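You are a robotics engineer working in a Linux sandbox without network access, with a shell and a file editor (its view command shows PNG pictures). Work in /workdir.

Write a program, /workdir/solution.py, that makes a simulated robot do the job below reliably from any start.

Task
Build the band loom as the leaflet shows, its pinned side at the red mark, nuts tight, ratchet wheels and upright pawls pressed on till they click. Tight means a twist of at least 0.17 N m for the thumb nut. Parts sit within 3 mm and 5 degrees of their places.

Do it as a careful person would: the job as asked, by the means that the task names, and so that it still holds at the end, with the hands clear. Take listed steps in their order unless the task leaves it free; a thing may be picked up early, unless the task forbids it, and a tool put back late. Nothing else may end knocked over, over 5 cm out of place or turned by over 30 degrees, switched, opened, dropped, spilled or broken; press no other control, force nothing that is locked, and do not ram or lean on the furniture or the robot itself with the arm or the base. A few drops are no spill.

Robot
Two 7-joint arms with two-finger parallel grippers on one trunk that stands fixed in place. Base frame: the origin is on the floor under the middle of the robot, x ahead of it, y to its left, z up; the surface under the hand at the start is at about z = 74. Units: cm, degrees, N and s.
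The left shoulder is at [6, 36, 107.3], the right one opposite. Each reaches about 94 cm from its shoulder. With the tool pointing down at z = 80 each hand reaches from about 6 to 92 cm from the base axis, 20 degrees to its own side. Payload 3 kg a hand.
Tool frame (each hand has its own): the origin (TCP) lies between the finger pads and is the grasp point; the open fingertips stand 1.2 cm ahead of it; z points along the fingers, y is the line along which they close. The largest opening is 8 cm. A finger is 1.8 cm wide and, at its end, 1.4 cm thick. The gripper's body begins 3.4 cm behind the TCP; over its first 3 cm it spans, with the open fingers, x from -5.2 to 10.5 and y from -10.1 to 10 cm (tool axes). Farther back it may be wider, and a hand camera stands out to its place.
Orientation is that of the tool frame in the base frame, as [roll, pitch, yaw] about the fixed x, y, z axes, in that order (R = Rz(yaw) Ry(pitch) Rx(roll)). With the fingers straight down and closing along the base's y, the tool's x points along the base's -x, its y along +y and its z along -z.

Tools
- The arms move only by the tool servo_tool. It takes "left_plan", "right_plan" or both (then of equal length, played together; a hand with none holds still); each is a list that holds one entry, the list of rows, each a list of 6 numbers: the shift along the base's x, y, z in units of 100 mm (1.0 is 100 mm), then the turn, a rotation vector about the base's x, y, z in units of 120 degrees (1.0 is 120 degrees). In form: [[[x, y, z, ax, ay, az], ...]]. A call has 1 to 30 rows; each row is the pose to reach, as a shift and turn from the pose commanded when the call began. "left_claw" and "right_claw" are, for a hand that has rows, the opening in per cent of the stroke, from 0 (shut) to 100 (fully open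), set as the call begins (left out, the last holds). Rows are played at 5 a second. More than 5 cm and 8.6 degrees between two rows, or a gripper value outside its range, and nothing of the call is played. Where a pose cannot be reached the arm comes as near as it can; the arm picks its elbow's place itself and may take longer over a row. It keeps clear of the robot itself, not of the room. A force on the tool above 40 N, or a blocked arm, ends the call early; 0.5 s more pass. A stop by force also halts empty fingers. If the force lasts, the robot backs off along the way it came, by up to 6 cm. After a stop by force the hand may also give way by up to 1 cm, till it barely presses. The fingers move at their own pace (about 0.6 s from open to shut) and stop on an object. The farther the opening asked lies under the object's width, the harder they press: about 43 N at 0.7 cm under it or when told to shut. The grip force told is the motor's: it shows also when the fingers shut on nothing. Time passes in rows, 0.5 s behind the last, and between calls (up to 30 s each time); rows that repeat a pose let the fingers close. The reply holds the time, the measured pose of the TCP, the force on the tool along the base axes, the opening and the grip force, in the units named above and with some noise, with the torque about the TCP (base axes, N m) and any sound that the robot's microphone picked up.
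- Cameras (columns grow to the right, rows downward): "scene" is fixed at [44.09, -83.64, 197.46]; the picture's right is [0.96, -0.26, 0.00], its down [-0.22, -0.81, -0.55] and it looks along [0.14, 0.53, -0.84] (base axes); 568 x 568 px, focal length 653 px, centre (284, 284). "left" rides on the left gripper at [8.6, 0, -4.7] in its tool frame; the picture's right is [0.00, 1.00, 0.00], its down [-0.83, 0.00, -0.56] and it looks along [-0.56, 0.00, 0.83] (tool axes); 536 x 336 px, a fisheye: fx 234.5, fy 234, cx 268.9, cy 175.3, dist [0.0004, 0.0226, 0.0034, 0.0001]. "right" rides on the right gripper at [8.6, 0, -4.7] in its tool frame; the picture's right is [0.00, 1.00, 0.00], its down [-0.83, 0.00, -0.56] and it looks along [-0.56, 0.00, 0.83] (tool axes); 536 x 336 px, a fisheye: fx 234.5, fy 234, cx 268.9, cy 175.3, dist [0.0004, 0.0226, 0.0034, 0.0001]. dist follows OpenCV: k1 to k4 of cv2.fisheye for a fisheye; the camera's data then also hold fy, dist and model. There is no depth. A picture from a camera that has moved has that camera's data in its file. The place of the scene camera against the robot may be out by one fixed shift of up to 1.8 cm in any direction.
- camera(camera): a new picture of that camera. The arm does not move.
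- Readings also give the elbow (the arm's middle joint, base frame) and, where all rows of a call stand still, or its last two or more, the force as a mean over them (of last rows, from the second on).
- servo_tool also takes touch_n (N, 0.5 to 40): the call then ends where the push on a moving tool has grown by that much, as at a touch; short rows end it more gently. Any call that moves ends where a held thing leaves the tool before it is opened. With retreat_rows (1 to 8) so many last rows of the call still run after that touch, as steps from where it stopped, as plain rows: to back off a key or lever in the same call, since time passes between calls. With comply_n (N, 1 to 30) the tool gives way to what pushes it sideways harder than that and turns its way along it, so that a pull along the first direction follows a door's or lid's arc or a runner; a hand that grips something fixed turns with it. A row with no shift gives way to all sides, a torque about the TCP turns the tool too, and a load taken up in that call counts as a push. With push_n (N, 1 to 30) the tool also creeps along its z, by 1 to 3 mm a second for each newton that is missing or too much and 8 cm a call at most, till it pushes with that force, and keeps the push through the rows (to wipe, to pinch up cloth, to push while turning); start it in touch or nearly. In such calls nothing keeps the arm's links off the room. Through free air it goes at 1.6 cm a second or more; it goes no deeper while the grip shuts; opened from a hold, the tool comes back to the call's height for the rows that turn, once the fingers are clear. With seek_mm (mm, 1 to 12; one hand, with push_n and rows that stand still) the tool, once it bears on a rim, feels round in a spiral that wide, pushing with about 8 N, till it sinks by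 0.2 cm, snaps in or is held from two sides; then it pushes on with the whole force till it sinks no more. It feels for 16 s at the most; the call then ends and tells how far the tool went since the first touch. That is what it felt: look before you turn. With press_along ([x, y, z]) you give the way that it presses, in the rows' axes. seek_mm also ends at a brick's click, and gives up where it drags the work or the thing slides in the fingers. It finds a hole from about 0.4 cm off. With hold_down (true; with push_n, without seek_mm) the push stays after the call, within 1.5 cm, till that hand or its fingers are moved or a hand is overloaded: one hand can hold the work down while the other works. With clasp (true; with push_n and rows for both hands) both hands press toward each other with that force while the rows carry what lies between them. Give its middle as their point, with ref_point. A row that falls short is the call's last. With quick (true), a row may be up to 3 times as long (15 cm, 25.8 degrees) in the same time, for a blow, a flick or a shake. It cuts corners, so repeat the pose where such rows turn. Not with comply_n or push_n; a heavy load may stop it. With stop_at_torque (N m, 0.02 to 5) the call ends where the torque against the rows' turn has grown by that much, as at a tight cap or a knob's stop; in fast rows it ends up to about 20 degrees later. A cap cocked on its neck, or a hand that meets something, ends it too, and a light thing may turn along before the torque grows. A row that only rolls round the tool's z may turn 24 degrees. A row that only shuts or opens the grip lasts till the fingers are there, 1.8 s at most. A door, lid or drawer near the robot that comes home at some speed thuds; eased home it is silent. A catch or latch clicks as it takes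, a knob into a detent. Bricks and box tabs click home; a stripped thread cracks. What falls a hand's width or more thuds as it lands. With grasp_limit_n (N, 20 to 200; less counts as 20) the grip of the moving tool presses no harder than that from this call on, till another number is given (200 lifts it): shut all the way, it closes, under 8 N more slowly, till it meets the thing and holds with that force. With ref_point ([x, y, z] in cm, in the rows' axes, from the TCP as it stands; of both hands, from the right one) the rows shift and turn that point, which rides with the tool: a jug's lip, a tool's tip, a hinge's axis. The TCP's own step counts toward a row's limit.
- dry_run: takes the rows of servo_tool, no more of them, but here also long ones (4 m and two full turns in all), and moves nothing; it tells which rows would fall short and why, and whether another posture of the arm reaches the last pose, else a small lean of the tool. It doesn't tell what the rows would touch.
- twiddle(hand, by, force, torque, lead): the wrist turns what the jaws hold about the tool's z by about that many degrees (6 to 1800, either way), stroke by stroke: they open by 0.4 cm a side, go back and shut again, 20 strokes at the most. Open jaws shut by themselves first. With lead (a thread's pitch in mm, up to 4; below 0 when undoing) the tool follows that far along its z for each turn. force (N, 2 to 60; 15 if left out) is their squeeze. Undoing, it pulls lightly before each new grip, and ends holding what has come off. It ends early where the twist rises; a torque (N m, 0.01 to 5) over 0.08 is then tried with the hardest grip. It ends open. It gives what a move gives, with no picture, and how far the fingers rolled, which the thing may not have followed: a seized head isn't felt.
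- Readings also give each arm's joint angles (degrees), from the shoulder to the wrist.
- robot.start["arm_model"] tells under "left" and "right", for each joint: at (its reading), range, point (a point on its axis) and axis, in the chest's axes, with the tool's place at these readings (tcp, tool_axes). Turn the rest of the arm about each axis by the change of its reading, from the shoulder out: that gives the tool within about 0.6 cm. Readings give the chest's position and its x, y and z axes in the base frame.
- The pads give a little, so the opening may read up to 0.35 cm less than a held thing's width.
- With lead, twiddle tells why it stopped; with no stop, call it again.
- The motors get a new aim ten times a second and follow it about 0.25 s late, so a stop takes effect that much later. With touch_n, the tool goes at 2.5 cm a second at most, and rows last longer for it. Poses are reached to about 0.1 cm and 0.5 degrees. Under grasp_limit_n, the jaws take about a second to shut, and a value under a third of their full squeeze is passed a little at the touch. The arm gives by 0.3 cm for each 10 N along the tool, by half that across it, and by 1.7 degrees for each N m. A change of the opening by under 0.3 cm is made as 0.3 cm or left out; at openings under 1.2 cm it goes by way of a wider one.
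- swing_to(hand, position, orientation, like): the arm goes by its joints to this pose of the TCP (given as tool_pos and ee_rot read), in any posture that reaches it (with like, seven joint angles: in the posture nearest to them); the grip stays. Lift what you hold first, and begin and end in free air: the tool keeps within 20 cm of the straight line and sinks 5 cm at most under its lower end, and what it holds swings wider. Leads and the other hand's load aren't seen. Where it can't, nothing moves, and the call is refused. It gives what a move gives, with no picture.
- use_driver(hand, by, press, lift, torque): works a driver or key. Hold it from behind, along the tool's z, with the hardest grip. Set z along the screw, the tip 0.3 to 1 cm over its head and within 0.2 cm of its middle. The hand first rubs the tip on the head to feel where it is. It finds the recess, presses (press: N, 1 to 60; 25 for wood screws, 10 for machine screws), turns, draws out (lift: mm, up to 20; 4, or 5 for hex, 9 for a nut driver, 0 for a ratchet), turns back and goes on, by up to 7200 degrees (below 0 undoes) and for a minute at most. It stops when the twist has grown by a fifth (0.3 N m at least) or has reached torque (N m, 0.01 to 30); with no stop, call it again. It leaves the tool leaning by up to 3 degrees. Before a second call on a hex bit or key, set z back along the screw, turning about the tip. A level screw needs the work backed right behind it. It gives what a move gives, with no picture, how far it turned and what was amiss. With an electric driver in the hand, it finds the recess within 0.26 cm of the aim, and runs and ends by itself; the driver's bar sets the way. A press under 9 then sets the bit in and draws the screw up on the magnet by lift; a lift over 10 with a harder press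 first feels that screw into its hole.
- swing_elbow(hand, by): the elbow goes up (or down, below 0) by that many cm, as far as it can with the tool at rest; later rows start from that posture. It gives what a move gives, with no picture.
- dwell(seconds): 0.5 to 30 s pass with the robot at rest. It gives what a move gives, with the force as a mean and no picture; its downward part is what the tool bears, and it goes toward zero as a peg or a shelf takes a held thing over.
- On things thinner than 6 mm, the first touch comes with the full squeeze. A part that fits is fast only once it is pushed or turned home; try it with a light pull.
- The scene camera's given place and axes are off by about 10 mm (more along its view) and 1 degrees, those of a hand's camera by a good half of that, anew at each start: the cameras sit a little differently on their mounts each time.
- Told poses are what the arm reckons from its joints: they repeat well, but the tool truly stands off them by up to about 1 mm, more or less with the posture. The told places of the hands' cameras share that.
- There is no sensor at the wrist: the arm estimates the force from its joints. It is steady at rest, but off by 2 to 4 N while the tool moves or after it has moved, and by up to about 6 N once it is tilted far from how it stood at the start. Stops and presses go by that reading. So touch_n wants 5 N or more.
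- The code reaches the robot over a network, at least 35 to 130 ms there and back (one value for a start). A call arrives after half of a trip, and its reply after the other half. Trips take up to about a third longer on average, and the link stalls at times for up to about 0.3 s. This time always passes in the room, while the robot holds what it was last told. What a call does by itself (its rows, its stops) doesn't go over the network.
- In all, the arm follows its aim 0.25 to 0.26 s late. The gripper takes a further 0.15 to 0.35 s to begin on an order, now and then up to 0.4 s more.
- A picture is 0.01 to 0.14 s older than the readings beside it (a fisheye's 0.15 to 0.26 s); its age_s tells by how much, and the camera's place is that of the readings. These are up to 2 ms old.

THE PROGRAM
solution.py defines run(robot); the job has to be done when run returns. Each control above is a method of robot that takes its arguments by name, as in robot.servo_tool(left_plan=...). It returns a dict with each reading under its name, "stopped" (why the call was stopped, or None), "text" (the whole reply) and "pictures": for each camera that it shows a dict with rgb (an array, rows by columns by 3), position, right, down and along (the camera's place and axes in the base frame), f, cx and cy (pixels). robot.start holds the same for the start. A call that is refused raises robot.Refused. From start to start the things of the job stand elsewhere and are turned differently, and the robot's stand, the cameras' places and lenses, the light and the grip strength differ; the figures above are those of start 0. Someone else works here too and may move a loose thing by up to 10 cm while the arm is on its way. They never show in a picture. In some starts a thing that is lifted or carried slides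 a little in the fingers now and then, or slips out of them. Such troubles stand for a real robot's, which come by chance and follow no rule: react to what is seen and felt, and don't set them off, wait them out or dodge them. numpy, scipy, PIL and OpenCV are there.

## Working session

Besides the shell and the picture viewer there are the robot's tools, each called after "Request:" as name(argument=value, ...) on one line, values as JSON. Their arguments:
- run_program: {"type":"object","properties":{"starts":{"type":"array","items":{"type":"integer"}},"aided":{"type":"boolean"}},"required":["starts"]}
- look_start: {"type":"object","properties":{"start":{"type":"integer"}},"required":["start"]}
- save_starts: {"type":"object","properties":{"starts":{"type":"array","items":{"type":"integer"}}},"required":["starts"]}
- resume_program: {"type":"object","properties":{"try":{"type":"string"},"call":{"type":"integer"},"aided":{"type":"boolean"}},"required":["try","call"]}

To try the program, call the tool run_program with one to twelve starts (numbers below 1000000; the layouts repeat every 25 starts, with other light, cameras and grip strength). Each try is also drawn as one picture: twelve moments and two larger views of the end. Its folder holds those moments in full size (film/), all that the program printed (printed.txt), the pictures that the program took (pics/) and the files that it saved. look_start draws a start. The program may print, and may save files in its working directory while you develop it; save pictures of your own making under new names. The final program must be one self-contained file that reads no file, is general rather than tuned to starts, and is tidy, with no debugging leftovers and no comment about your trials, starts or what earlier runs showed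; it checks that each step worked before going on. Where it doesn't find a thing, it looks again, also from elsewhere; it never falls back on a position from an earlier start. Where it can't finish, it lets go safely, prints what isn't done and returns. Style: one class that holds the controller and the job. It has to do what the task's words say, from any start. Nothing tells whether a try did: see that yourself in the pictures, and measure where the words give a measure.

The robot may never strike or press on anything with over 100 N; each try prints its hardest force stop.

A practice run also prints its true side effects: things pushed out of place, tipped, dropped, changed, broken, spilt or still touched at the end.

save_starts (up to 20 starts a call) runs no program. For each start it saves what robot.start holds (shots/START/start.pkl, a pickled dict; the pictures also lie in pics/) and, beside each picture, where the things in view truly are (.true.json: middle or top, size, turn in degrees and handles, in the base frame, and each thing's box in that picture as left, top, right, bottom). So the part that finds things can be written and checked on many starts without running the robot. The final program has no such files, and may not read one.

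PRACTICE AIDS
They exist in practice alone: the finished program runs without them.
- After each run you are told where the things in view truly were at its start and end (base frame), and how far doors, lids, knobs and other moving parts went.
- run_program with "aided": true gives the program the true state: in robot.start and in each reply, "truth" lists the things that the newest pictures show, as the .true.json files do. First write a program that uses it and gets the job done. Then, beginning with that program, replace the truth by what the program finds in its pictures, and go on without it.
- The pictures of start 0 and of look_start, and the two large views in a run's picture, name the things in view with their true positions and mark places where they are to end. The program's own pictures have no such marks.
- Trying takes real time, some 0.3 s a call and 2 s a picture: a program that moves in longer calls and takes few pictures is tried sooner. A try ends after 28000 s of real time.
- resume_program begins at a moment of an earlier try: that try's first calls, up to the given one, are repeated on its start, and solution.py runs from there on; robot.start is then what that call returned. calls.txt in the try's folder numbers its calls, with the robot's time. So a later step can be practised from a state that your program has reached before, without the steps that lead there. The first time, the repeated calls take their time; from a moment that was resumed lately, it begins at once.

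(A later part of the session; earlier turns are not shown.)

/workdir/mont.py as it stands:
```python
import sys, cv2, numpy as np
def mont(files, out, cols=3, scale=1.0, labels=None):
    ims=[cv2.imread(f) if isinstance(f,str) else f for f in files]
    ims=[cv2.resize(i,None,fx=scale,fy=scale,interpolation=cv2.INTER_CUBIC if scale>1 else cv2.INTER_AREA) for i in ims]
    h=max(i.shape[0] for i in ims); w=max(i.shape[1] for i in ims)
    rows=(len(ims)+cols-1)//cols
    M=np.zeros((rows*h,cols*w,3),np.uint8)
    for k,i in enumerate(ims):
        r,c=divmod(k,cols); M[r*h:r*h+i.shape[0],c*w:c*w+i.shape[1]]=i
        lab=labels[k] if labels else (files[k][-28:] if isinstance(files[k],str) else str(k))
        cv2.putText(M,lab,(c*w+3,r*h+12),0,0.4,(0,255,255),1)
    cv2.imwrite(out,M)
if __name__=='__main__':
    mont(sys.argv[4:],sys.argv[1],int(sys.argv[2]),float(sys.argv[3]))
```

```bash
cd /workdir && sed -n '/== 09/,$p' runs/029_start33/log.txt | grep -v "fit[0-9]* held" | cut -c1-260 | sed 's/, .press_along.: \[[^]]*\]//'
```

```text
== 09: call 295 t=542 cpu=43
   step set in rail
   pick rail left at [75.0, 66.0, 75.5] z[0.0, 0.0, -1.0] cost 1.9 -> [64.5, -4.9, 84.6]
   #302 fit143 rail share 0.88 n327 step [-0.06, -0.01, 0.04, -0.01, -0.01, -0.05]
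   #302 colour rail 0.86 n514
   #310 held rail [-0.02, 0.03, 0.06, 0.01, 0.17, -0.06]
   #310 fit146 base share 0.95 n319 step [0.1, 0.15, 0.03, -0.01, 0.02, 0.08]
   #313 held rail [-0.0, -0.03, 0.01, -0.0, -0.04, 0.08]
   #316 lined up in 3: miss [-0.014, -0.006, 0.016, -0.014, -0.17, -0.107]
   #317 servo_tool {'touch_n': 7} stop=stopped in row 11 (left hand): the force on the tool changed by as muc l p[64.63, -7.99, 87.21] F[-0.9, -0.3, 0.4] w1.44
   #318 servo_tool {'seek_mm': 3, 'push_n': 8} stop=stopped in row 3 (left hand): it sank and bears again, or is held from l p[64.71, -8.02, 86.01] F[-2.1, -0.4, 1.4] w1.44
   #318 TEXT the left tool went since the first touch: [0.06, -0.04, -1.2] | stopped in row 3 (left hand): it sank and bears again, or is held from two sides; the commanded pose is now the measured one
   seated rail off [0.03, 0.01, -0.12]
   #322 fit149 base share 0.82 n200 step [0.02, -0.06, -0.04, -0.0, 0.0, -0.06]
   #322 fit150 rail share 0.86 n146 step [-0.03, 0.05, -0.03, -0.17, -0.33, 0.21]
   #322 misfit rail [-0.03, 0.05, -0.03, -0.17, -0.33, 0.21] share 0.86
== 10: call 322 t=587 cpu=44
   step set in rail
   pick rail left at [78.0, 60.0, 75.5] z[0.0, -0.0, -1.0] cost 1.9 -> [55.1, -5.1, 84.5]
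   #328 fit151 rail share 0.87 n325 step [-0.11, 0.0, 0.04, 0.0, -0.04, 0.16]
   #328 colour rail 0.86 n511
   #335 held rail [-0.05, 0.01, 0.08, -0.0, 0.1, -0.06]
   #335 fit154 base share 0.97 n194 step [-0.01, 0.02, 0.01, -0.01, -0.0, 0.07]
   #338 held rail [-0.02, 0.01, -0.02, -0.0, -0.15, 0.02]
   #342 lined up in 4: miss [0.003, 0.019, 0.057, 0.093, -0.056, 0.129]
   #343 servo_tool {'touch_n': 7} stop=stopped in row 11 (left hand): the force on the tool changed by as muc l p[55.17, -8.04, 87.21] F[0.0, -1.9, 1.6] w1.44
   #344 servo_tool {'seek_mm': 3, 'push_n': 8} stop=stopped in row 3 (left hand): it sank and bears again, or is held from l p[55.1, -8.2, 85.97] F[-0.6, -0.8, 2.0] w1.44
   #344 TEXT the left tool went since the first touch: [-0.05, -0.17, -1.21] | stopped in row 3 (left hand): it sank and bears again, or is held from two sides; the commanded pose is now the measured one
   seated rail off [0.18, -0.05, -0.07]
   #348 fit157 base share 0.92 n179 step [-0.05, 0.04, 0.11, -0.01, 0.0, -0.03]
   #348 fit158 rail share 0.95 n164 step [0.01, -0.04, -0.21, 0.28, -0.66, 0.04]
   #348 misfit rail [0.01, -0.04, -0.21, 0.28, -0.66, 0.04] share 0.95
== 11: call 348 t=632 cpu=45
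   step start nut
   pick nut right at [60.5, -38.5, 75.5] z[0.0, -0.0, -1.0] cost 1.2 -> [64.7, 10.0, 85.8]
   #352 fit159 nut share 0.76 n48 step [-0.07, 0.09, -0.02, -0.0, -0.01, 0.77]
   #352 colour nut 0.94 n122
   #359 held nut [-0.24, 0.06, 0.1, 0.01, 0.26, -0.03]
   #359 fit162 base share 0.88 n134 step [0.15, -0.25, -0.04, -0.0, -0.01, -0.25]
   #360 lined up in 1: miss [0.011, -0.04, -0.1, -0.045, -0.14, -0.125]
   #361 servo_tool {'touch_n': 7} stop=stopped in row 5 (right hand): the force on the tool changed by as muc r p[64.54, 9.7, 88.42] F[-0.4, 0.7, 0.7] w2.40
   #362 servo_tool {'seek_mm': 3, 'push_n': 8} stop=stopped in row 3 (right hand): it sank and bears again, or is held fro r p[64.46, 9.91, 87.57] F[0.8, 0.2, 1.7] w2.36
   #362 TEXT the right tool went since the first touch: [-0.1, 0.2, -0.8] | stopped in row 3 (right hand): it sank and bears again, or is held from two sides; the commanded pose is now the measured one
   seated nut off [-0.3, -0.06, 0.25]
   #367 servo_tool {'stop_at_torque': 0.3} stop=stopped in row 3 (right hand): the torque grew by the amount asked; th r p[64.3, 9.94, 87.22] F[0.5, 0.7, -0.3] w2.44
== 12: call 369 t=675 cpu=47
   step start nut
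   pick nut right at [66.7, -57.0, 75.5] z[0.0, 0.0, -1.0] cost 1.3 -> [64.4, -20.2, 85.9]
   #372 fit163 nut share 0.79 n50 step [-0.03, 0.17, -0.01, -0.0, 0.0, -0.6]
   #372 colour nut 0.93 n122
   #379 held nut [-0.05, 0.08, 0.01, -0.01, 0.17, 0.03]
   #379 fit166 base share 0.90 n348 step [-0.09, 0.03, -0.03, -0.0, 0.03, 0.64]
   #380 lined up in 1: miss [-0.03, -0.01, -0.007, -0.018, 0.049, 0.267]
   seated nut off [-0.08, -0.04, 0.43]
   #385 servo_tool {'stop_at_torque': 0.3} stop=stopped in row 4 (right hand): the torque grew by the amount asked; th r p[64.64, -19.94, 87.34] F[-0.5, 0.2, 1.3] w2.40
== 13: call 387 t=708 cpu=48
   step start nut
   pick nut right at [59.0, -30.0, 75.5] z[0.0, 0.0, -1.0] cost 1.3 -> [54.8, 9.9, 85.7]
   #390 fit167 nut share 0.90 n56 step [-0.09, 0.09, -0.02, 0.01, 0.0, 0.13]
   #390 colour nut 0.94 n122
   #397 held nut [-0.16, 0.08, 0.05, -0.0, 0.08, -0.03]
   #397 fit170 base share 0.85 n174 step [0.04, -0.11, 0.03, 0.0, -0.02, -0.22]
   #398 lined up in 1: miss [0.018, -0.004, -0.037, 0.069, 0.055, 0.292]
   #399 servo_tool {'touch_n': 7} stop=stopped in row 6 (right hand): the force on the tool changed by as muc r p[54.81, 9.69, 88.39] F[0.0, 0.2, 1.7] w2.36
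   #400 servo_tool {'seek_mm': 3, 'push_n': 8} stop=stopped in row 3 (right hand): it sank and bears again, or is held fro r p[54.77, 9.81, 87.7] F[0.4, 1.3, 2.3] w2.36
   #400 TEXT the right tool went since the first touch: [-0.05, 0.13, -0.71] | stopped in row 3 (right hand): it sank and bears again, or is held from two sides; the commanded pose is now the measured one
   seated nut off [-0.11, -0.08, 0.45]
   #405 servo_tool {'stop_at_torque': 0.3} stop=stopped in row 6 (right hand): the torque grew by the amount asked; th r p[54.7, 9.93, 87.2] F[0.4, -1.1, 0.7] w2.40
== 14: call 407 t=747 cpu=49
   step start nut
   pick nut right at [57.0, -45.0, 75.4] z[0.0, 0.0, -1.0] cost 1.3 -> [55.0, -20.1, 85.9]
   #410 fit171 nut share 0.81 n53 step [-0.21, -0.1, -0.0, -0.01, -0.0, 0.24]
   #410 colour nut 0.93 n122
   #417 held nut [-0.1, 0.09, 0.05, -0.01, 0.31, 0.08]
   #417 fit174 base share 0.87 n331 step [0.0, -0.0, -0.02, -0.01, 0.01, 0.39]
   #418 lined up in 1: miss [-0.011, 0.005, -0.032, 0.215, 0.06, -0.01]
   #419 servo_tool {'touch_n': 7} stop=stopped in row 4 (right hand): the force on the tool changed by as muc r p[55.14, -20.26, 88.39] F[-2.0, 0.6, 1.5] w2.40
   #420 servo_tool {'seek_mm': 3, 'push_n': 8} stop=stopped in row 3 (right hand): it sank and bears again, or is held fro r p[55.17, -20.15, 87.69] F[0.6, 2.5, 1.4] w2.40
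   #420 TEXT the right tool went since the first touch: [0.0, 0.11, -0.71] | stopped in row 3 (right hand): it sank and bears again, or is held from two sides; the commanded pose is now the measured one
   seated nut off [-0.09, 0.02, 0.4]
   #424 servo_tool {'stop_at_torque': 0.3} stop=stopped in row 7 (right hand): the torque grew by the amount asked; th r p[55.12, -20.0, 87.25] F[0.6, -0.1, -0.3] w2.44
== 15: call 426 t=782 cpu=50
   step tighten nut
   #430 fit175 base share 0.66 n622 step [-0.06, 0.08, -0.01, -0.03, -0.04, 0.08]
   #430 colour nut 0.92 n78
   #458 twiddle {'hand': 'left', 'by': 45, 'force': 50, 'torque': 0.25} stop=- l p[64.2, 10.07, 87.32] F[-0.2, -0.5, 0.2] w3.80
   #458 TEXT fingers rolled: 45.0 | strokes: 2
   #484 twiddle {'hand': 'left', 'by': 45, 'force': 50, 'torque': 0.25} stop=- l p[64.33, 10.04, 87.26] F[-0.6, -0.9, 1.5] w3.76
   #484 TEXT fingers rolled: 45.0 | strokes: 2
   #495 servo_tool {'stop_at_torque': 0.3} stop=stopped in row 3 (left hand): the torque grew by the amount asked; the l p[64.26, 10.02, 87.31] F[-0.6, -3.8, -0.1] w2.40
   #497 twiddle {'hand': 'left', 'by': 45, 'force': 50, 'torque': 0.25} stop=the twist at the wrist rose to the torque asked for l p[64.3, 10.1, 87.31] F[0.6, -1.6, 1.2] w3.76
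   #497 TEXT fingers rolled: 2.0 | strokes: 2 | stopped: the twist at the wrist rose to the torque asked for
== 16: call 499 t=956 cpu=51
   step tighten nut
   #503 fit176 base share 0.67 n632 step [-0.07, -0.14, -0.06, 0.08, 0.15, -0.13]
   #503 colour nut 0.92 n82
   #510 servo_tool {'stop_at_torque': 0.3} stop=stopped in row 8 (right hand): the torque grew by the amount asked; th r p[64.38, -20.15, 87.23] F[-4.1, -1.7, -0.5] w2.44
   #512 twiddle {'hand': 'right', 'by': 45, 'force': 50, 'torque': 0.25} stop=the twist at the wrist rose to the torque asked for r p[64.4, -20.16, 87.24] F[-2.6, 2.0, -0.6] w3.80
   #512 TEXT fingers rolled: 1.0 | strokes: 2 | stopped: the twist at the wrist rose to the torque asked for
== 17: call 514 t=993 cpu=51
   step tighten nut
   #518 fit177 base share 0.69 n637 step [0.05, 0.08, 0.04, -0.03, -0.03, -0.14]
   #518 colour nut 0.90 n76
   #546 twiddle {'hand': 'left', 'by': 45, 'force': 50, 'torque': 0.25} stop=- l p[54.65, 9.82, 87.41] F[-0.2, 0.2, 1.3] w3.84
   #546 TEXT fingers rolled: 45.0 | strokes: 1
   #571 twiddle {'hand': 'left', 'by': 45, 'force': 50, 'torque': 0.25} stop=the twist at the wrist rose to the torque asked for l p[54.78, 9.96, 87.24] F[-0.5, 0.5, 0.4] w3.76
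   #571 TEXT fingers rolled: 28.0 | strokes: 2 | stopped: the twist at the wrist rose to the torque asked for
== 18: call 573 t=1126 cpu=52
   step tighten nut
   #577 fit178 base share 0.64 n514 step [-0.08, -0.13, 0.04, -0.04, 0.01, -0.15]
   #577 colour nut 0.96 n82
Mishap: a nut came off its stud.
```

```bash
cd /workdir && tail -12 runs/029_start33/calls.txt | cut -c1-300; ls runs/029_start33/pics | tail -12; python3 - <<'E'
import cv2, numpy as np, glob
from mont import mont
d='runs/029_start33/'
fs=sorted(glob.glob(d+'fit_430*jpg')+glob.glob(d+'fit_503*jpg')+glob.glob(d+'fit_518*jpg')+glob.glob(d+'fit_577*jpg'))
mont(fs,'v/a.png',2,0.8)
E
```

```text
572 1124.5 s servo_tool
573 1126.3 s servo_tool
574 1128.1 s servo_tool
575 1131.5 s servo_tool
576 1132.5 s dwell
577 1132.6 s camera
578 1133.7 s servo_tool
579 1136.0 s servo_tool
580 1137.2 s servo_tool
581 1138.4 s servo_tool
582 1140.7 s servo_tool
583 1141.9 s servo_tool
456_right.json
456_right.png
464_right.json
464_right.png
477_left.json
477_left.png
554_right.json
554_right.png
570_left.json
570_left.png
631_right.json
631_right.png
```

View /workdir/v/a.png

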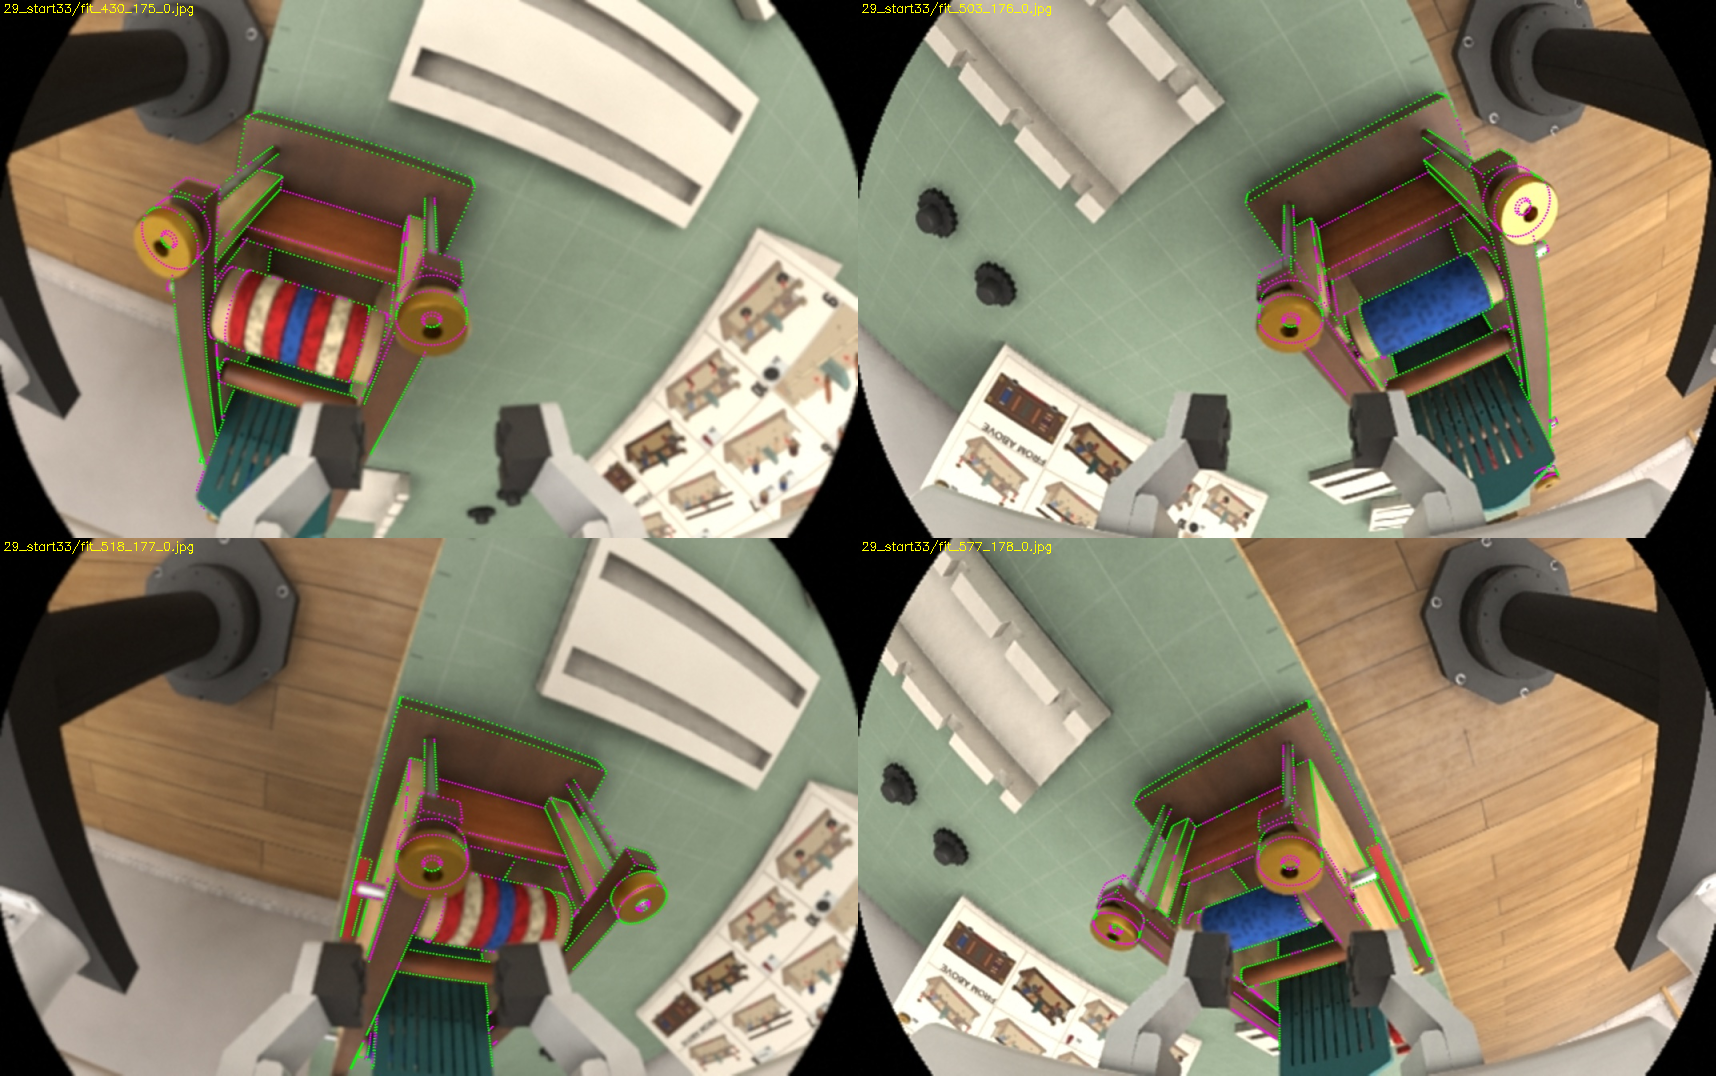

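View /workdir/runs/029_start33/film.png

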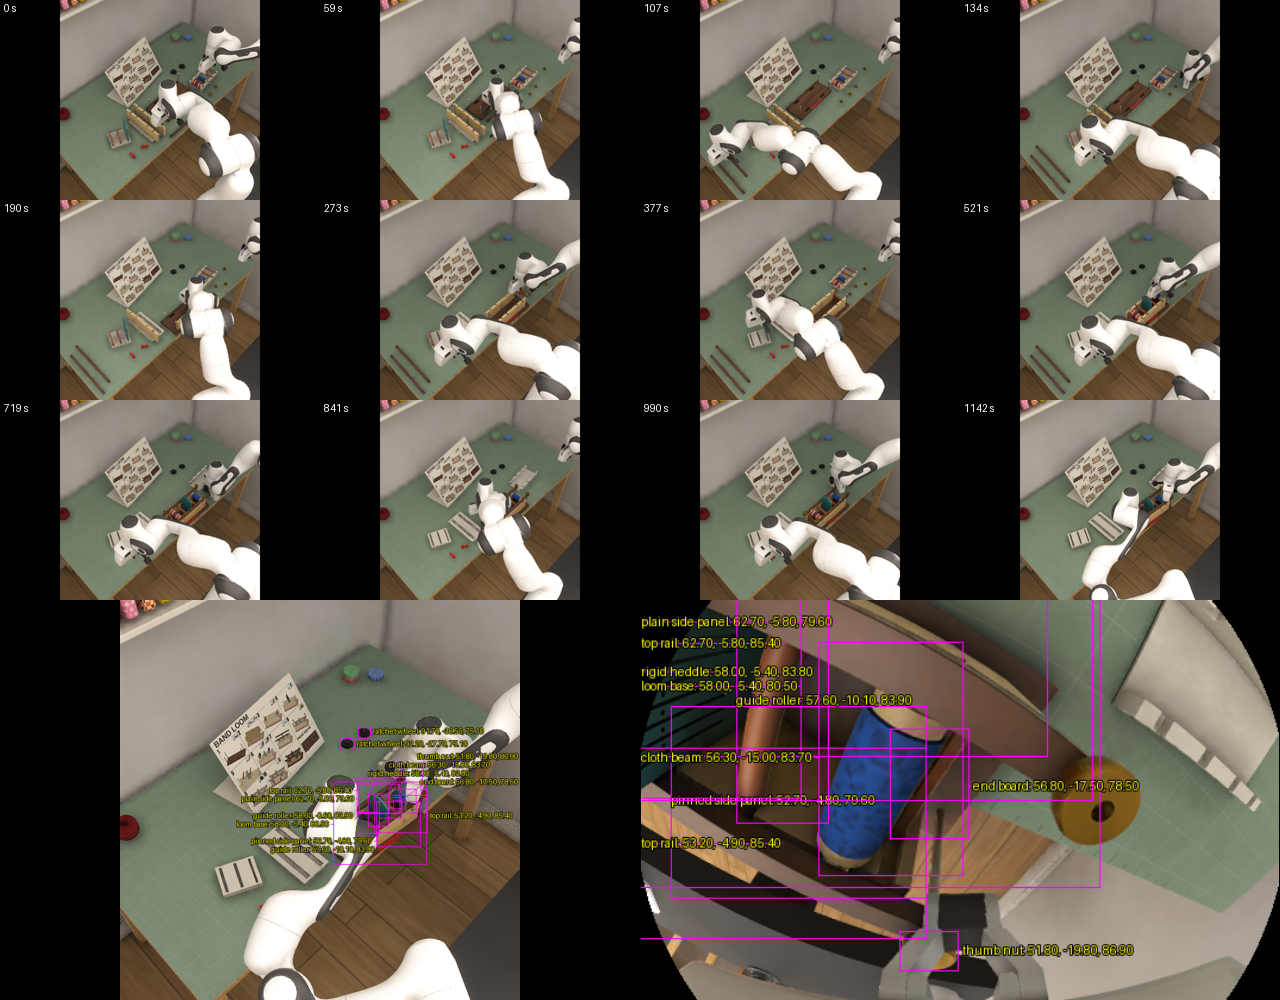

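```bash
cd /workdir && sed -n '/== 09/,$p' runs/029_start32/log.txt | grep -v "fit[0-9]* held" | grep -v colour | cut -c1-230 | sed 's/, .press_along.: \[[^]]*\]//; s/stopped in row/row/; s/servo_tool //'
```

```text
== 09: call 316 t=596 cpu=42
   step set in rail
   pick rail left at [75.0, 60.0, 75.5] z[0.0, 0.0, -1.0] cost 2.0 -> [64.5, -10.8, 84.6]
   #323 fit126 rail share 0.97 n357 step [-0.09, -0.07, -0.05, -0.0, -0.02, 0.12]
   #331 held rail [0.1, -0.01, -0.02, -0.0, 0.27, -0.28]
   #331 fit129 base share 0.97 n331 step [-0.01, 0.02, -0.05, -0.0, 0.02, -0.05]
   #334 held rail [-0.0, 0.02, -0.03, -0.0, -0.01, 0.09]
   #338 lined up in 4: miss [-0.004, -0.02, 0.036, 0.06, -0.004, -0.158]
   seated rail off [-0.04, 0.02, -0.09]
   #343 fit132 base share 0.92 n207 step [0.05, -0.02, -0.04, -0.0, 0.02, 0.03]
   #343 fit133 rail share 0.95 n161 step [0.01, 0.04, 0.01, 0.14, -0.3, -0.03]
   #343 misfit rail [0.01, 0.04, 0.01, 0.14, -0.3, -0.03] share 0.95
== 10: call 343 t=640 cpu=43
   step set in rail
   pick rail left at [78.0, 54.0, 75.5] z[0.0, -0.0, -1.0] cost 2.0 -> [55.0, -10.9, 84.5]
   #349 fit134 rail share 0.97 n357 step [-0.07, 0.03, -0.06, 0.0, -0.02, -0.03]
   #351 {'touch_n': 9} stop=row 9 (left hand): the force on the tool changed by as much l p[77.84, 54.17, 75.26] F[1.2, -0.9, 1.0] w2.62
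   pick rail left at [77.9, 54.0, 75.4] z[0.0, 0.0, -1.0] cost 2.0 -> [55.0, -10.9, 84.5]
   #358 fit135 rail share 0.98 n368 step [0.2, -0.02, -0.02, 0.01, -0.04, 0.06]
   #365 held rail [0.0, 0.02, -0.05, 0.0, 0.12, -0.12]
   #365 fit138 base share 0.95 n180 step [-0.05, -0.01, 0.01, -0.01, -0.0, -0.01]
   #368 held rail [-0.02, 0.01, 0.01, -0.0, -0.03, -0.0]
   #372 lined up in 4: miss [0.005, -0.037, 0.009, -0.017, 0.008, 0.144]
   #373 {'touch_n': 7} stop=row 5 (left hand): the force on the tool changed by as much l p[54.94, -13.62, 88.4] F[-0.4, -0.6, 1.8] w1.42
   #374 {'seek_mm': 3, 'push_n': 8} stop=row 3 (left hand): it sank and bears again, or is held from l p[54.88, -13.98, 86.2
   #374 TEXT the left tool went since the first touch: [-0.05, -0.34, -2.09] | row 3 (left hand): it sank and bears again, or is held from two sides; the commanded pose is now the measured one
   #378 held rail [0.03, 0.01, -0.12, -0.0, 0.56, 0.13]
   #378 fit143 base share 0.94 n170 step [0.04, 0.0, -0.01, 0.0, -0.01, -0.05]
   #381 held rail [0.03, -0.03, 0.02, 0.0, 0.24, 0.1]
   #384 lined up in 3: miss [-0.007, 0.001, -0.049, -0.123, -0.396, 0.022]
   #385 {'touch_n': 7} stop=row 10 (left hand): the force on the tool changed by as muc l p[54.95, -13.85, 87.06] F[0.7, -4.1, 0.4] w1.42
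   #386 {'seek_mm': 4, 'push_n': 8} stop=row 3 (left hand): it sank and bears again, or is held from l p[54.98, -14.03, 85.83] 
   #386 TEXT the left tool went since the first touch: [0.04, -0.17, -1.23] | row 3 (left hand): it sank and bears again, or is held from two sides; the commanded pose is now the measured one
   seated rail off [0.25, 0.01, 0.06]
   #390 fit146 base share 0.92 n168 step [-0.09, 0.04, 0.08, -0.0, 0.0, -0.12]
   #390 fit147 rail share 0.86 n149 step [0.09, 0.02, -0.12, -0.04, -0.22, -0.0]
   #390 misfit rail [0.09, 0.02, -0.12, -0.04, -0.22, -0.0] share 0.86
== 11: call 390 t=722 cpu=45
   step start nut
   pick nut right at [81.0, -45.0, 75.4] z[0.0, 0.0, -1.0] cost 1.3 -> [64.5, 4.3, 85.8]
   #394 fit148 nut share 0.69 n48 step [-0.05, -0.14, -0.01, 0.0, 0.0, -1.09]
   #401 held nut [-0.21, 0.02, 0.01, 0.01, -0.01, -0.06]
   #401 fit151 base share 0.82 n163 step [0.12, -0.08, 0.02, -0.0, 0.0, -0.09]
   #403 lined up in 2: miss [-0.004, -0.022, -0.02, 0.098, 0.019, -0.064]
   #404 {'touch_n': 7} stop=row 6 (right hand): the force on the tool changed by as muc r p[64.5, 3.96, 88.39] F[-2.0, -0.5, 0.0] w2.38
   #405 {'seek_mm': 3, 'push_n': 8} stop=row 3 (right hand): it sank and bears again, or is held fro r p[64.38, 4.32, 87.67]
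   #405 TEXT the right tool went since the first touch: [-0.12, 0.34, -0.72] | row 3 (right hand): it sank and bears again, or is held from two sides; the commanded pose is now the measured one
   seated nut off [-0.4, -0.07, 0.44]
   #422 {'stop_at_torque': 0.3} stop=row 3 (right hand): the torque grew by the amount asked; th r p[64.42, 4.55, 87.25] F[-2.3, 0.8, -0.4] w2.42
== 12: call 424 t=788 cpu=47
   step start nut
   pick nut right at [57.0, -37.2, 75.4] z[-0.0, -0.0, -1.0] cost 1.3 -> [64.4, -25.9, 85.8]
   #427 fit152 nut share 0.75 n53 step [0.1, 0.12, -0.03, 0.0, -0.01, -0.2]
   #434 held nut [-0.07, 0.01, -0.03, -0.01, 0.23, 0.01]
   #434 fit155 base share 0.75 n289 step [-0.36, 0.04, -0.01, 0.01, 0.0, 0.48]
   #435 lined up in 1: miss [-0.003, -0.047, -0.013, -0.267, 0.194, 0.082]
   #436 {'touch_n': 7} stop=row 5 (right hand): the force on the tool changed by as muc r p[64.58, -25.59, 88.46] F[-1.3, -1.0, 0.2] w2.37
   #437 {'seek_mm': 3, 'push_n': 8} stop=row 3 (right hand): it sank and bears again, or is held fro r p[64.42, -25.33, 87.
   #437 TEXT the right tool went since the first touch: [-0.15, 0.26, -0.72] | row 3 (right hand): it sank and bears again, or is held from two sides; the commanded pose is now the measured one
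   seated nut off [-0.24, -0.14, 0.46]
   #459 {'stop_at_torque': 0.3} stop=row 8 (right hand): the torque grew by the amount asked; th r p[64.37, -25.28, 87.25] F[-0.6, -1.9, -0.2] w2.42
== 13: call 461 t=862 cpu=49
   step start nut
   pick nut right at [58.9, -48.0, 75.4] z[0.0, 0.0, -1.0] cost 1.3 -> [54.9, 4.5, 85.8]
   #464 fit156 nut share 0.60 n42 step [0.06, 0.11, 0.0, -0.0, 0.01, -0.11]
   #472 held nut [-0.15, 0.01, -0.02, 0.01, 0.01, 0.04]
   #472 fit159 base share 0.78 n141 step [-0.27, -0.05, -0.01, 0.0, -0.0, -0.13]
   #473 lined up in 1: miss [0.022, -0.034, 0.021, 0.028, -0.185, -0.215]
   #474 {'touch_n': 7} stop=row 5 (right hand): the force on the tool changed by as muc r p[54.85, 4.63, 88.39] F[0.7, 0.6, 1.1] w2.42
   #475 {'seek_mm': 3, 'push_n': 8} stop=row 3 (right hand): it sank and bears again, or is held fro r p[54.7, 4.87, 87.67]
   #475 TEXT the right tool went since the first touch: [-0.16, 0.22, -0.72] | row 3 (right hand): it sank and bears again, or is held from two sides; the commanded pose is now the measured one
   seated nut off [-0.25, -0.16, 0.49]
   #479 {'stop_at_torque': 0.3} stop=row 6 (right hand): the torque grew by the amount asked; th r p[54.82, 4.66, 87.35] F[0.9, -6.1, 1.0] w2.38
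== 14: call 481 t=898 cpu=50
   step start nut
   pick nut right at [64.0, -56.1, 75.4] z[0.0, -0.0, -1.0] cost 1.4 -> [55.0, -25.3, 85.8]
   #484 fit160 nut share 0.72 n50 step [0.09, 0.14, -0.03, -0.01, 0.0, -1.37]
   #491 held nut [-0.13, 0.01, -0.03, 0.01, -0.01, 0.1]
   #491 fit163 base share 0.66 n265 step [-0.05, -0.19, 0.01, -0.01, 0.0, 0.45]
   #493 lined up in 2: miss [-0.026, -0.014, 0.005, 0.109, -0.176, -0.007]
   #494 {'touch_n': 7} stop=row 4 (right hand): the force on the tool changed by as muc r p[54.94, -25.39, 88.33] F[-1.3, 0.3, -1.4] w2.37
   #495 {'seek_mm': 3, 'push_n': 8} stop=row 3 (right hand): it sank and bears again, or is held fro r p[54.84, -25.1, 87.6
   #495 TEXT the right tool went since the first touch: [-0.13, 0.28, -0.72] | row 3 (right hand): it sank and bears again, or is held from two sides; the commanded pose is now the measured one
   seated nut off [-0.3, -0.08, 0.46]
== 15: call 532 t=992 cpu=51
   step tighten nut
   #536 fit164 base share 0.69 n636 step [-0.17, -0.03, -0.13, -0.01, 0.02, -0.62]
   #555 {'stop_at_torque': 0.3} stop=row 4 (left hand): the torque grew by the amount asked; the l p[64.09, 5.03, 87.25] F[-0.7, 0.8, 0.3] w2.40
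   #557 twiddle {'hand': 'left', 'by': 45, 'force': 50, 'torque': 0.25} stop=- l p[64.09, 5.14, 87.25] F[-0.4, -0.4, -0.9] w3.81
   #557 TEXT fingers rolled: 45.0 | strokes: 1
   #574 {'stop_at_torque': 0.3} stop=row 6 (left hand): the torque grew by the amount asked; the l p[64.18, 5.13, 87.26] F[0.3, 0.9, -1.1] w2.37
   #576 twiddle {'hand': 'left', 'by': 45, 'force': 50, 'torque': 0.25} stop=the twist at the wrist rose to the torque asked for l p[64.19, 5.13, 87.25] F[-0.2, 0.4, -0.2] w3.76
   #576 TEXT fingers rolled: 2.0 | strokes: 2 | stopped: the twist at the wrist rose to the torque asked for
== 16: call 578 t=1089 cpu=51
   step tighten nut
   #583 fit165 base share 0.62 n641 step [-0.18, 0.03, 0.09, 0.05, -0.13, -0.17]
   #611 twiddle {'hand': 'right', 'by': 45, 'force': 50, 'torque': 0.25} stop=- r p[64.09, -24.88, 87.17] F[0.2, -0.4, 0.4] w3.78
   #611 TEXT fingers rolled: 45.0 | strokes: 2
   #617 {'stop_at_torque': 0.3} stop=row 3 (right hand): the torque grew by the amount asked; th r p[64.25, -24.84, 87.31] F[-0.7, -0.3, -2.0] w2.37
   #619 twiddle {'hand': 'right', 'by': 45, 'force': 50, 'torque': 0.25} stop=the twist at the wrist rose to the torque asked for r p[64.27, -24.86, 87.32] F[-0.8, -0.8, -1.9] w3.76
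   #619 TEXT fingers rolled: 1.0 | strokes: 2 | stopped: the twist at the wrist rose to the torque asked for
== 17: call 621 t=1191 cpu=52
   step tighten nut
   #625 fit166 base share 0.75 n620 step [0.04, -0.09, -0.05, -0.02, 0.03, -0.06]
   #632 {'stop_at_torque': 0.3} stop=row 7 (left hand): the torque grew by the amount asked; the l p[54.62, 5.17, 87.27] F[-0.5, 0.3, -0.2] w2.38
   #634 twiddle {'hand': 'left', 'by': 45, 'force': 50, 'torque': 0.25} stop=- l p[54.62, 5.17, 87.25] F[0.9, 0.0, -0.5] w3.79
   #634 TEXT fingers rolled: 45.0 | strokes: 1
   #659 twiddle {'hand': 'left', 'by': 45, 'force': 50, 'torque': 0.25} stop=- l p[54.59, 5.15, 87.28] F[-0.8, 0.0, 0.4] w3.81
   #659 TEXT fingers rolled: 45.0 | strokes: 2
   #677 {'stop_at_torque': 0.3} stop=row 6 (left hand): the torque grew by the amount asked; the l p[54.73, 5.17, 87.24] F[1.7, -0.1, -0.9] w2.37
   #679 twiddle {'hand': 'left', 'by': 45, 'force': 50, 'torque': 0.25} stop=the twist at the wrist rose to the torque asked for l p[54.64, 5.2, 87.25] F[-0.4, -1.5, 0.0] w3.76
   #679 TEXT fingers rolled: 2.0 | strokes: 2 | stopped: the twist at the wrist rose to the torque asked for
== 18: call 681 t=1328 cpu=52
   step tighten nut
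   #686 fit167 base share 0.69 n596 step [-0.1, 0.04, 0.04, -0.14, -0.08, 0.04]
   #699 {'stop_at_torque': 0.3} stop=row 6 (right hand): the torque grew by the amount asked; th r p[54.56, -24.8, 87.24] F[-2.0, -1.1, -0.3] w2.37
   #701 twiddle {'hand': 'right', 'by': 45, 'force': 50, 'torque': 0.25} stop=- r p[54.54, -24.8, 87.23] F[-0.2, -0.9, -0.4] w3.76
   #701 TEXT fingers rolled: 45.0 | strokes: 1
   #705 {'stop_at_torque': 0.3} stop=row 5 (right hand): the torque grew by the amount asked; th r p[54.62, -24.85, 87.28] F[-1.4, -2.7, -0.1] w2.42
   #707 twiddle {'hand': 'right', 'by': 45, 'force': 50, 'torque': 0.25} stop=the twist at the wrist rose to the torque asked for r p[54.59, -24.82, 87.28] F[0.7, -0.8, -1.2] w3.76
   #707 TEXT fingers rolled: 28.0 | strokes: 2 | stopped: the twist at the wrist rose to the torque asked for
== 19: call 709 t=1393 cpu=53
   step press on wheel
   pick wheel right at [80.2, -35.8, 76.2] z[0.0, -0.0, -1.0] cost 0.9 -> [53.9, 0.1, 83.8]
   #712 fit168 wheel share 0.62 n77 step [0.05, 0.03, 0.02, 0.01, -0.0, 0.64]
   #712 fit169 wheel share 0.63 n78 step [0.05, 0.02, 0.02, 0.01, -0.0, -6.8]
   #712 fit170 wheel share 0.42 n53 step [-0.03, -0.13, 0.02, -0.01, 0.0, 1.55]
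   #718 swing_to {'hand': 'right', 'position': [54.0, -8.0, 104.0], 'orientation': [180, -90, 0], 'like': [45, 5, 0, 145, -130, 68, -18]} stop=- r p[54.01, -8.0, 104.01] F[-3.3, -1.0, -3.6] w2.32
   #722 fit171 base share 0.81 n912 step [0.02, -0.13, -0.09, 0.03, -0.06, 0.03]
   #727 held wheel [-0.04, -0.01, 0.02, -0.0, 0.18, 0.01]
   #727 fit185 base share 0.85 n427 step [-0.05, -0.03, 0.05, -0.0, 0.01, -0.21]
   #730 lined up in 3: miss [0.033, -0.017, -0.029, -0.028, -0.011, -0.002]
   #731 {'touch_n': 7} stop=row 5 (right hand): the force on the tool changed by as muc r p[50.38, 0.14, 83.8] F[-3.6, -3.1, -4.0] w2.32
   #732 {'seek_mm': 3, 'push_n': 30} stop=row 3 (right hand): it sank and bears again, or is held fro r p[52.56, 0.5, 83.63]
   #732 TEXT the right tool went since the first touch: [0.99, 0.35, -0.05] | heard: snap | row 3 (right hand): it sank and bears again, or is held from two sides; the commanded pose is now the measured one
   seated wheel off [-0.27, -0.13, -0.24]
   #740 fit186 base share 0.79 n664 step [-0.1, -0.17, -0.01, 0.01, 0.03, -1.61]
   #740 fit187 wheel share 0.58 n102 step [-0.04, -0.06, 0.01, 0.24, 0.32, -0.82]
   #740 misfit wheel [-0.04, -0.06, 0.01, 0.24, 0.32, -0.82] share 0.58
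   #743 swing_to {'hand': 'right', 'position': [48.0, -47.0, 105.0], 'orientation': [180, 0, 180], 'like': [-6, -18, -6, 140, -3, 58, -10]} stop=- r p[47.97, -47.05, 105.04] F[-0.6, -1.1, -0.5] w3.50
== 20: call 743 t=1464 cpu=55
   step press on wheel
   pick wheel right at [90.4, -47.2, 76.7] z[0.48, -0.14, -0.87] cost 17.0 -> [72.0, -9.0, 74.0]
   #747 fit188 wheel share 0.74 n101 step [-0.07, 0.02, 0.03, -0.01, -0.01, -0.15]
   #747 fit189 wheel share 0.75 n101 step [-0.07, 0.03, 0.02, 0.01, -0.01, -7.62]
   #747 fit190 wheel share 0.75 n101 step [-0.07, 0.01, 0.02, -0.0, -0.01, 7.3]
   #755 held wheel [-0.03, 0.04, -0.04, 0.01, -0.15, 0.07]
   pick wheel right at [72.0, -9.0, 76.2] z[-0.0, 0.0, -1.0] cost 1.2 -> [53.9, -19.2, 83.8]
   #763 fit204 wheel share 0.56 n71 step [-0.08, 0.06, 0.01, 0.01, -0.0, 0.24]
   #763 fit205 wheel share 0.40 n49 step [0.04, 0.08, 0.01, -0.0, 0.0, -3.17]
   #763 fit206 wheel share 0.38 n45 step [0.16, 0.06, 0.01, -0.02, -0.0, -1.51]
   #770 swing_to {'hand': 'right', 'position': [54.0, -8.0, 104.0], 'orientation': [180, -90, 0], 'like': [45, 5, 0, 145, -130, 68, -18]} stop=- r p[54.02, -7.95, 103.98] F[-2.7, -2.6, -4.0] w2.26
   #774 fit207 base share 0.79 n694 step [-0.07, 0.03, -0.04, 0.07, 0.04, 0.18]
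   #779 held wheel [-0.1, 0.03, 0.03, -0.02, 0.12, 0.1]
   #779 fit221 base share 0.80 n408 step [0.06, -0.02, 0.03, 0.01, 0.0, -0.21]
   #780 lined up in 1: miss [0.028, 0.02, 0.001, 0.094, -0.11, -0.231]
   #781 {'touch_n': 7} stop=row 5 (right hand): the force on the tool changed by as muc r p[50.56, -19.06, 83.87] F[-2.3, -2.8, -3.7] w2.26
   #782 {'seek_mm': 3, 'push_n': 30} stop=row 3 (right hand): it sank and bears again, or is held fro r p[52.97, -19.2, 83.61]
   #782 TEXT the right tool went since the first touch: [2.4, -0.15, -0.24] | heard: snap | row 3 (right hand): it sank and bears again, or is held from two sides; the commanded pose is now the measured one
   seated wheel off [0.43, -0.22, -0.35]
   #790 fit222 base share 0.82 n597 step [0.19, -0.22, 0.01, 0.02, -0.01, 2.58]
   #790 fit223 wheel share 0.59 n95 step [-0.06, -0.13, -0.08, 1.01, 1.43, -0.97]
   #790 misfit wheel [-0.06, -0.13, -0.08, 1.01, 1.43, -0.97] share 0.59
   #793 swing_to {'hand': 'right', 'position': [48.0, -47.0, 105.0], 'orientation': [180, 0, 180], 'like': [-6, -18, -6, 140, -3, 58, -10]} stop=- r p[47.99, -47.0, 104.96] F[0.1, -3.0, -0.7] w3.46
== 21: call 793 t=1567 cpu=58
   step press on pawl
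   pick pawl left at [60.0, 31.5, 75.5] z[0.0, -0.0, -1.0] cost 0.8 -> [54.9, -2.6, 80.6]
   #796 fit224 pawl share 0.96 n86 step [-0.06, 0.03, -0.02, 0.0, 0.01, -0.03]
   #802 swing_to {'hand': 'left', 'position': [54.0, 8.0, 104.0], 'orientation': [180, -90, 0], 'like': [45, 5, 0, 145, -130, 68, -18]} stop=- l p[53.94, 8.0, 104.01] F[-0.8, 1.6, 3.3] w1.71
   #806 fit225 base share 0.71 n634 step [0.0, 0.03, 0.08, 0.14, -0.05, -0.08]
   #811 held pawl [-0.0, 0.02, -0.04, 0.0, 0.06, 0.05]
   #811 fit228 base share 0.84 n435 step [0.01, -0.01, -0.09, -0.01, -0.01, -0.11]
   #812 lined up in 1: miss [-0.016, 0.002, -0.006, -0.188, -0.018, -0.068]
   #813 {'touch_n': 7} stop=row 7 (left hand): the force on the tool changed by as much l p[53.26, -2.64, 80.1] F[-1.0, 1.0, 1.1] w1.71
   #814 {'seek_mm': 3, 'push_n': 30} stop=row 3 (left hand): it sank and bears again, or is held from l p[54.28, -2.53, 80.03] F
   #814 TEXT the left tool went since the first touch: [1.04, 0.1, -0.07] | heard: snap | row 3 (left hand): it sank and bears again, or is held from two sides; the commanded pose is now the measured one
   seated pawl off [-0.1, 0.3, -0.31]
   #822 fit229 base share 0.82 n576 step [-0.18, -0.11, -0.02, 0.0, 0.01, -1.72]
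   #822 fit230 pawl share 0.91 n69 step [-0.09, -0.04, 0.06, -0.82, 0.48, -0.48]
   #822 misfit pawl [-0.09, -0.04, 0.06, -0.82, 0.48, -0.48] share 0.91
   #825 swing_to {'hand': 'left', 'position': [48.0, 47.0, 105.0], 'orientation': [180, 0, 180], 'like': [-6, -18, -6, 140, -3, 58, -10]} stop=- l p[47.96, 47.03, 104.97] F[-0.2, -1.3, 0.5] w2.91
== 22: call 825 t=1631 cpu=60
   step press on pawl
   pick pawl left at [62.2, 44.9, 75.5] z[0.0, 0.0, -1.0] cost 0.9 -> [55.3, -16.1, 80.6]
   #828 fit231 pawl share 0.99 n114 step [-0.02, -0.03, 0.01, -0.01, 0.0, -0.49]
   #834 swing_to {'hand': 'left', 'position': [54.0, 8.0, 104.0], 'orientation': [180, -90, 0], 'like': [45, 5, 0, 145, -130, 68, -18]} stop=- l p[53.98, 7.96, 103.98] F[0.1, 1.9, 2.1] w1.71
   #838 fit232 base share 0.74 n866 step [-0.0, 0.0, 0.06, 0.1, 0.01, 0.06]
   #843 held pawl [0.01, -0.02, -0.01, -0.0, -0.1, 0.06]
   #843 fit235 base share 0.91 n450 step [-0.01, 0.01, -0.05, -0.03, 0.04, -0.03]
   #845 lined up in 2: miss [0.005, -0.024, 0.012, 0.155, -0.134, -0.049]
   #846 {'touch_n': 7} stop=row 7 (left hand): the force on the tool changed by as much l p[53.76, -16.1, 79.98] F[-1.2, 2.8, 0.5] w1.71
   #847 {'seek_mm': 3, 'push_n': 30} stop=row 3 (left hand): it sank and bears again, or is held from l p[54.38, -16.2, 79.92
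   #847 TEXT the left tool went since the first touch: [0.6, -0.09, -0.07] | heard: snap | row 3 (left hand): it sank and bears again, or is held from two sides; the commanded pose is now the measured one
   seated pawl off [-0.12, -0.06, -0.08]
   #855 fit236 base share 0.83 n717 step [0.06, -0.01, -0.02, 0.01, 0.02, 0.44]
   #855 fit237 pawl share 0.97 n98 step [-0.12, 0.0, 0.01, -0.19, 0.22, -0.48]
   #855 misfit pawl [-0.12, 0.0, 0.01, -0.19, 0.22, -0.48] share 0.97
   #858 swing_to {'hand': 'left', 'position': [48.0, 47.0, 105.0], 'orientation': [180, 0, 180], 'like': [-6, -18, -6, 140, -3, 58, -10]} stop=- l p[48.01, 47.0, 104.99] F[-0.3, -0.5, 0.6] w2.91
The loom is built.
== end: call 858 t=1694 cpu=61
```

```bash
cd /workdir && grep -h -A1 "twiddle" runs/0[12]*/log.txt runs/0[12]*/printed.txt 2>/dev/null | grep -v "^--" | cut -c1-230 | awk '!s[$0]++' | grep -E "twiddle|rolled" | grep -v "'by': 45" | head -50; grep -h twiddle -B1 runs/01[5-9]*/calls.txt | head -20
```

```text
   #551 twiddle {'hand': 'left', 'by': 90, 'lead': 1.0, 'torque': 0.22} stop=the twist at the wrist rose to the torque asked for l p[64.45, 6.77, 87.35] F[0.6, -2.7, -0.3] w3.78
   #551 TEXT fingers rolled: 1.0 | strokes: 2 | stopped: the twist at the wrist rose to the torque asked for
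   #575 twiddle {'hand': 'right', 'by': 90, 'lead': 1.0, 'torque': 0.22} stop=the twist at the wrist rose to the torque asked for r p[64.4, -23.07, 87.43] F[0.4, 1.3, 0.9] w3.78
   #575 TEXT fingers rolled: 2.0 | strokes: 2 | stopped: the twist at the wrist rose to the torque asked for
   #603 twiddle {'hand': 'left', 'by': 90, 'lead': 1.0, 'torque': 0.22} stop=- l p[55.09, 6.94, 87.47] F[1.0, -3.4, -0.5] w3.81
   #603 TEXT fingers rolled: 90.0 | strokes: 2
   #611 twiddle {'hand': 'left', 'by': 90, 'lead': 1.0, 'torque': 0.22} stop=- l p[54.98, 6.99, 87.42] F[1.3, -2.6, 0.5] w3.78
   #611 TEXT fingers rolled: 90.0 | strokes: 2
   #618 twiddle {'hand': 'left', 'by': 90, 'lead': 1.0, 'torque': 0.22} stop=- l p[55.06, 6.9, 87.5] F[1.0, -1.2, 1.5] w3.81
   #618 TEXT fingers rolled: 90.0 | strokes: 2
   #626 twiddle {'hand': 'left', 'by': 90, 'lead': 1.0, 'torque': 0.22} stop=- l p[54.93, 6.86, 87.45] F[0.2, -4.1, -0.1] w3.81
   #626 TEXT fingers rolled: 90.0 | strokes: 2
   #564 twiddle {'hand': 'left', 'by': 90, 'lead': 1.0, 'torque': 0.22} stop=- l p[64.15, 10.84, 87.4] F[-1.0, -1.4, -1.1] w3.78
   #564 TEXT fingers rolled: 90.0 | strokes: 2
   #579 twiddle {'hand': 'left', 'by': 90, 'lead': 1.0, 'torque': 0.22} stop=- l p[64.21, 10.89, 87.42] F[-0.3, -1.2, -0.5] w3.84
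   #579 TEXT fingers rolled: 90.0 | strokes: 3
   #592 twiddle {'hand': 'left', 'by': 90, 'lead': 1.0, 'torque': 0.22} stop=- l p[64.04, 10.78, 87.43] F[-0.1, -2.5, 0.9] w3.78
   #592 TEXT fingers rolled: 90.0 | strokes: 4
   #600 twiddle {'hand': 'left', 'by': 90, 'lead': 1.0, 'torque': 0.22} stop=- l p[64.25, 10.81, 87.47] F[-0.6, -2.3, 0.7] w3.84
   #600 TEXT fingers rolled: 90.0 | strokes: 4
   #557 TEXT fingers rolled: 45.0 | strokes: 1
   #576 TEXT fingers rolled: 2.0 | strokes: 2 | stopped: the twist at the wrist rose to the torque asked for
   #611 TEXT fingers rolled: 45.0 | strokes: 2
   #619 TEXT fingers rolled: 1.0 | strokes: 2 | stopped: the twist at the wrist rose to the torque asked for
   #634 TEXT fingers rolled: 45.0 | strokes: 1
   #659 TEXT fingers rolled: 45.0 | strokes: 2
   #679 TEXT fingers rolled: 2.0 | strokes: 2 | stopped: the twist at the wrist rose to the torque asked for
   #701 TEXT fingers rolled: 45.0 | strokes: 1
   #707 TEXT fingers rolled: 28.0 | strokes: 2 | stopped: the twist at the wrist rose to the torque asked for
   #458 TEXT fingers rolled: 45.0 | strokes: 2
   #484 TEXT fingers rolled: 45.0 | strokes: 2
   #497 TEXT fingers rolled: 2.0 | strokes: 2 | stopped: the twist at the wrist rose to the torque asked for
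   #512 TEXT fingers rolled: 1.0 | strokes: 2 | stopped: the twist at the wrist rose to the torque asked for
   #546 TEXT fingers rolled: 45.0 | strokes: 1
   #571 TEXT fingers rolled: 28.0 | strokes: 2 | stopped: the twist at the wrist rose to the torque asked for
   #317 twiddle {'hand': 'right', 'by': 720, 'lead': 1.0, 'torque': 0.25} stop=the grip shut on nothing r p[64.24, 5.06, 88.15] F[1.4, -0.7, 1.1] w0.51
   #317 TEXT heard: thud | fingers rolled: 180.0 | strokes: 2 | stopped: the grip shut on nothing
after twiddle [-0.02, -0.06, 0.87] 690.2
   #320 twiddle {'hand': 'right', 'by': 720, 'lead': 1.0, 'torque': 0.25} stop=- r p[64.22, 5.18, 88.05] F[0.6, 0.9, -0.2] w1.21
   #320 TEXT fingers rolled: 720.0 | strokes: 6
after twiddle [-0.14, -0.07, 0.77] 740.9
   #323 twiddle {'hand': 'right', 'by': 720, 'lead': 1.0, 'torque': 0.25} stop=- r p[64.26, 5.1, 87.93] F[2.1, -0.1, 0.2] w1.21
   #323 TEXT fingers rolled: 720.0 | strokes: 6
after twiddle [-0.06, -0.02, 0.65] 791.2
   #327 twiddle {'hand': 'right', 'by': 720, 'lead': 1.0, 'torque': 0.25} stop=- r p[64.19, 5.22, 87.24] F[1.5, 0.7, 0.8] w3.83
   #327 TEXT fingers rolled: 720.0 | strokes: 5
   #330 twiddle {'hand': 'right', 'by': 720, 'lead': 1.0, 'torque': 0.25} stop=- r p[64.22, 5.21, 87.02] F[1.1, 0.6, 0.1] w3.78
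   #330 TEXT fingers rolled: 720.0 | strokes: 5
   #333 twiddle {'hand': 'right', 'by': 720, 'lead': 1.0, 'torque': 0.25} stop=the force on the tool changed by as much as was asked; the commanded p r p[64.24, 5.2, 88.21] F[0.4, 0.6, 1.1] w7.99
   #333 TEXT stopped: the force on the tool changed by as much as was asked; the commanded pose is now the measured one | fingers rolled: 50.0 | strokes: 1
326 679.6 s camera
327 731.5 s twiddle
--
329 732.7 s camera
330 785.1 s twiddle
--
332 786.2 s camera
333 811.6 s twiddle
--
330 684.1 s camera
331 723.8 s twiddle
--
333 725.0 s camera
334 766.7 s twiddle
--
336 767.9 s camera
337 809.5 s twiddle
--
339 810.6 s camera
340 858.2 s twiddle
```

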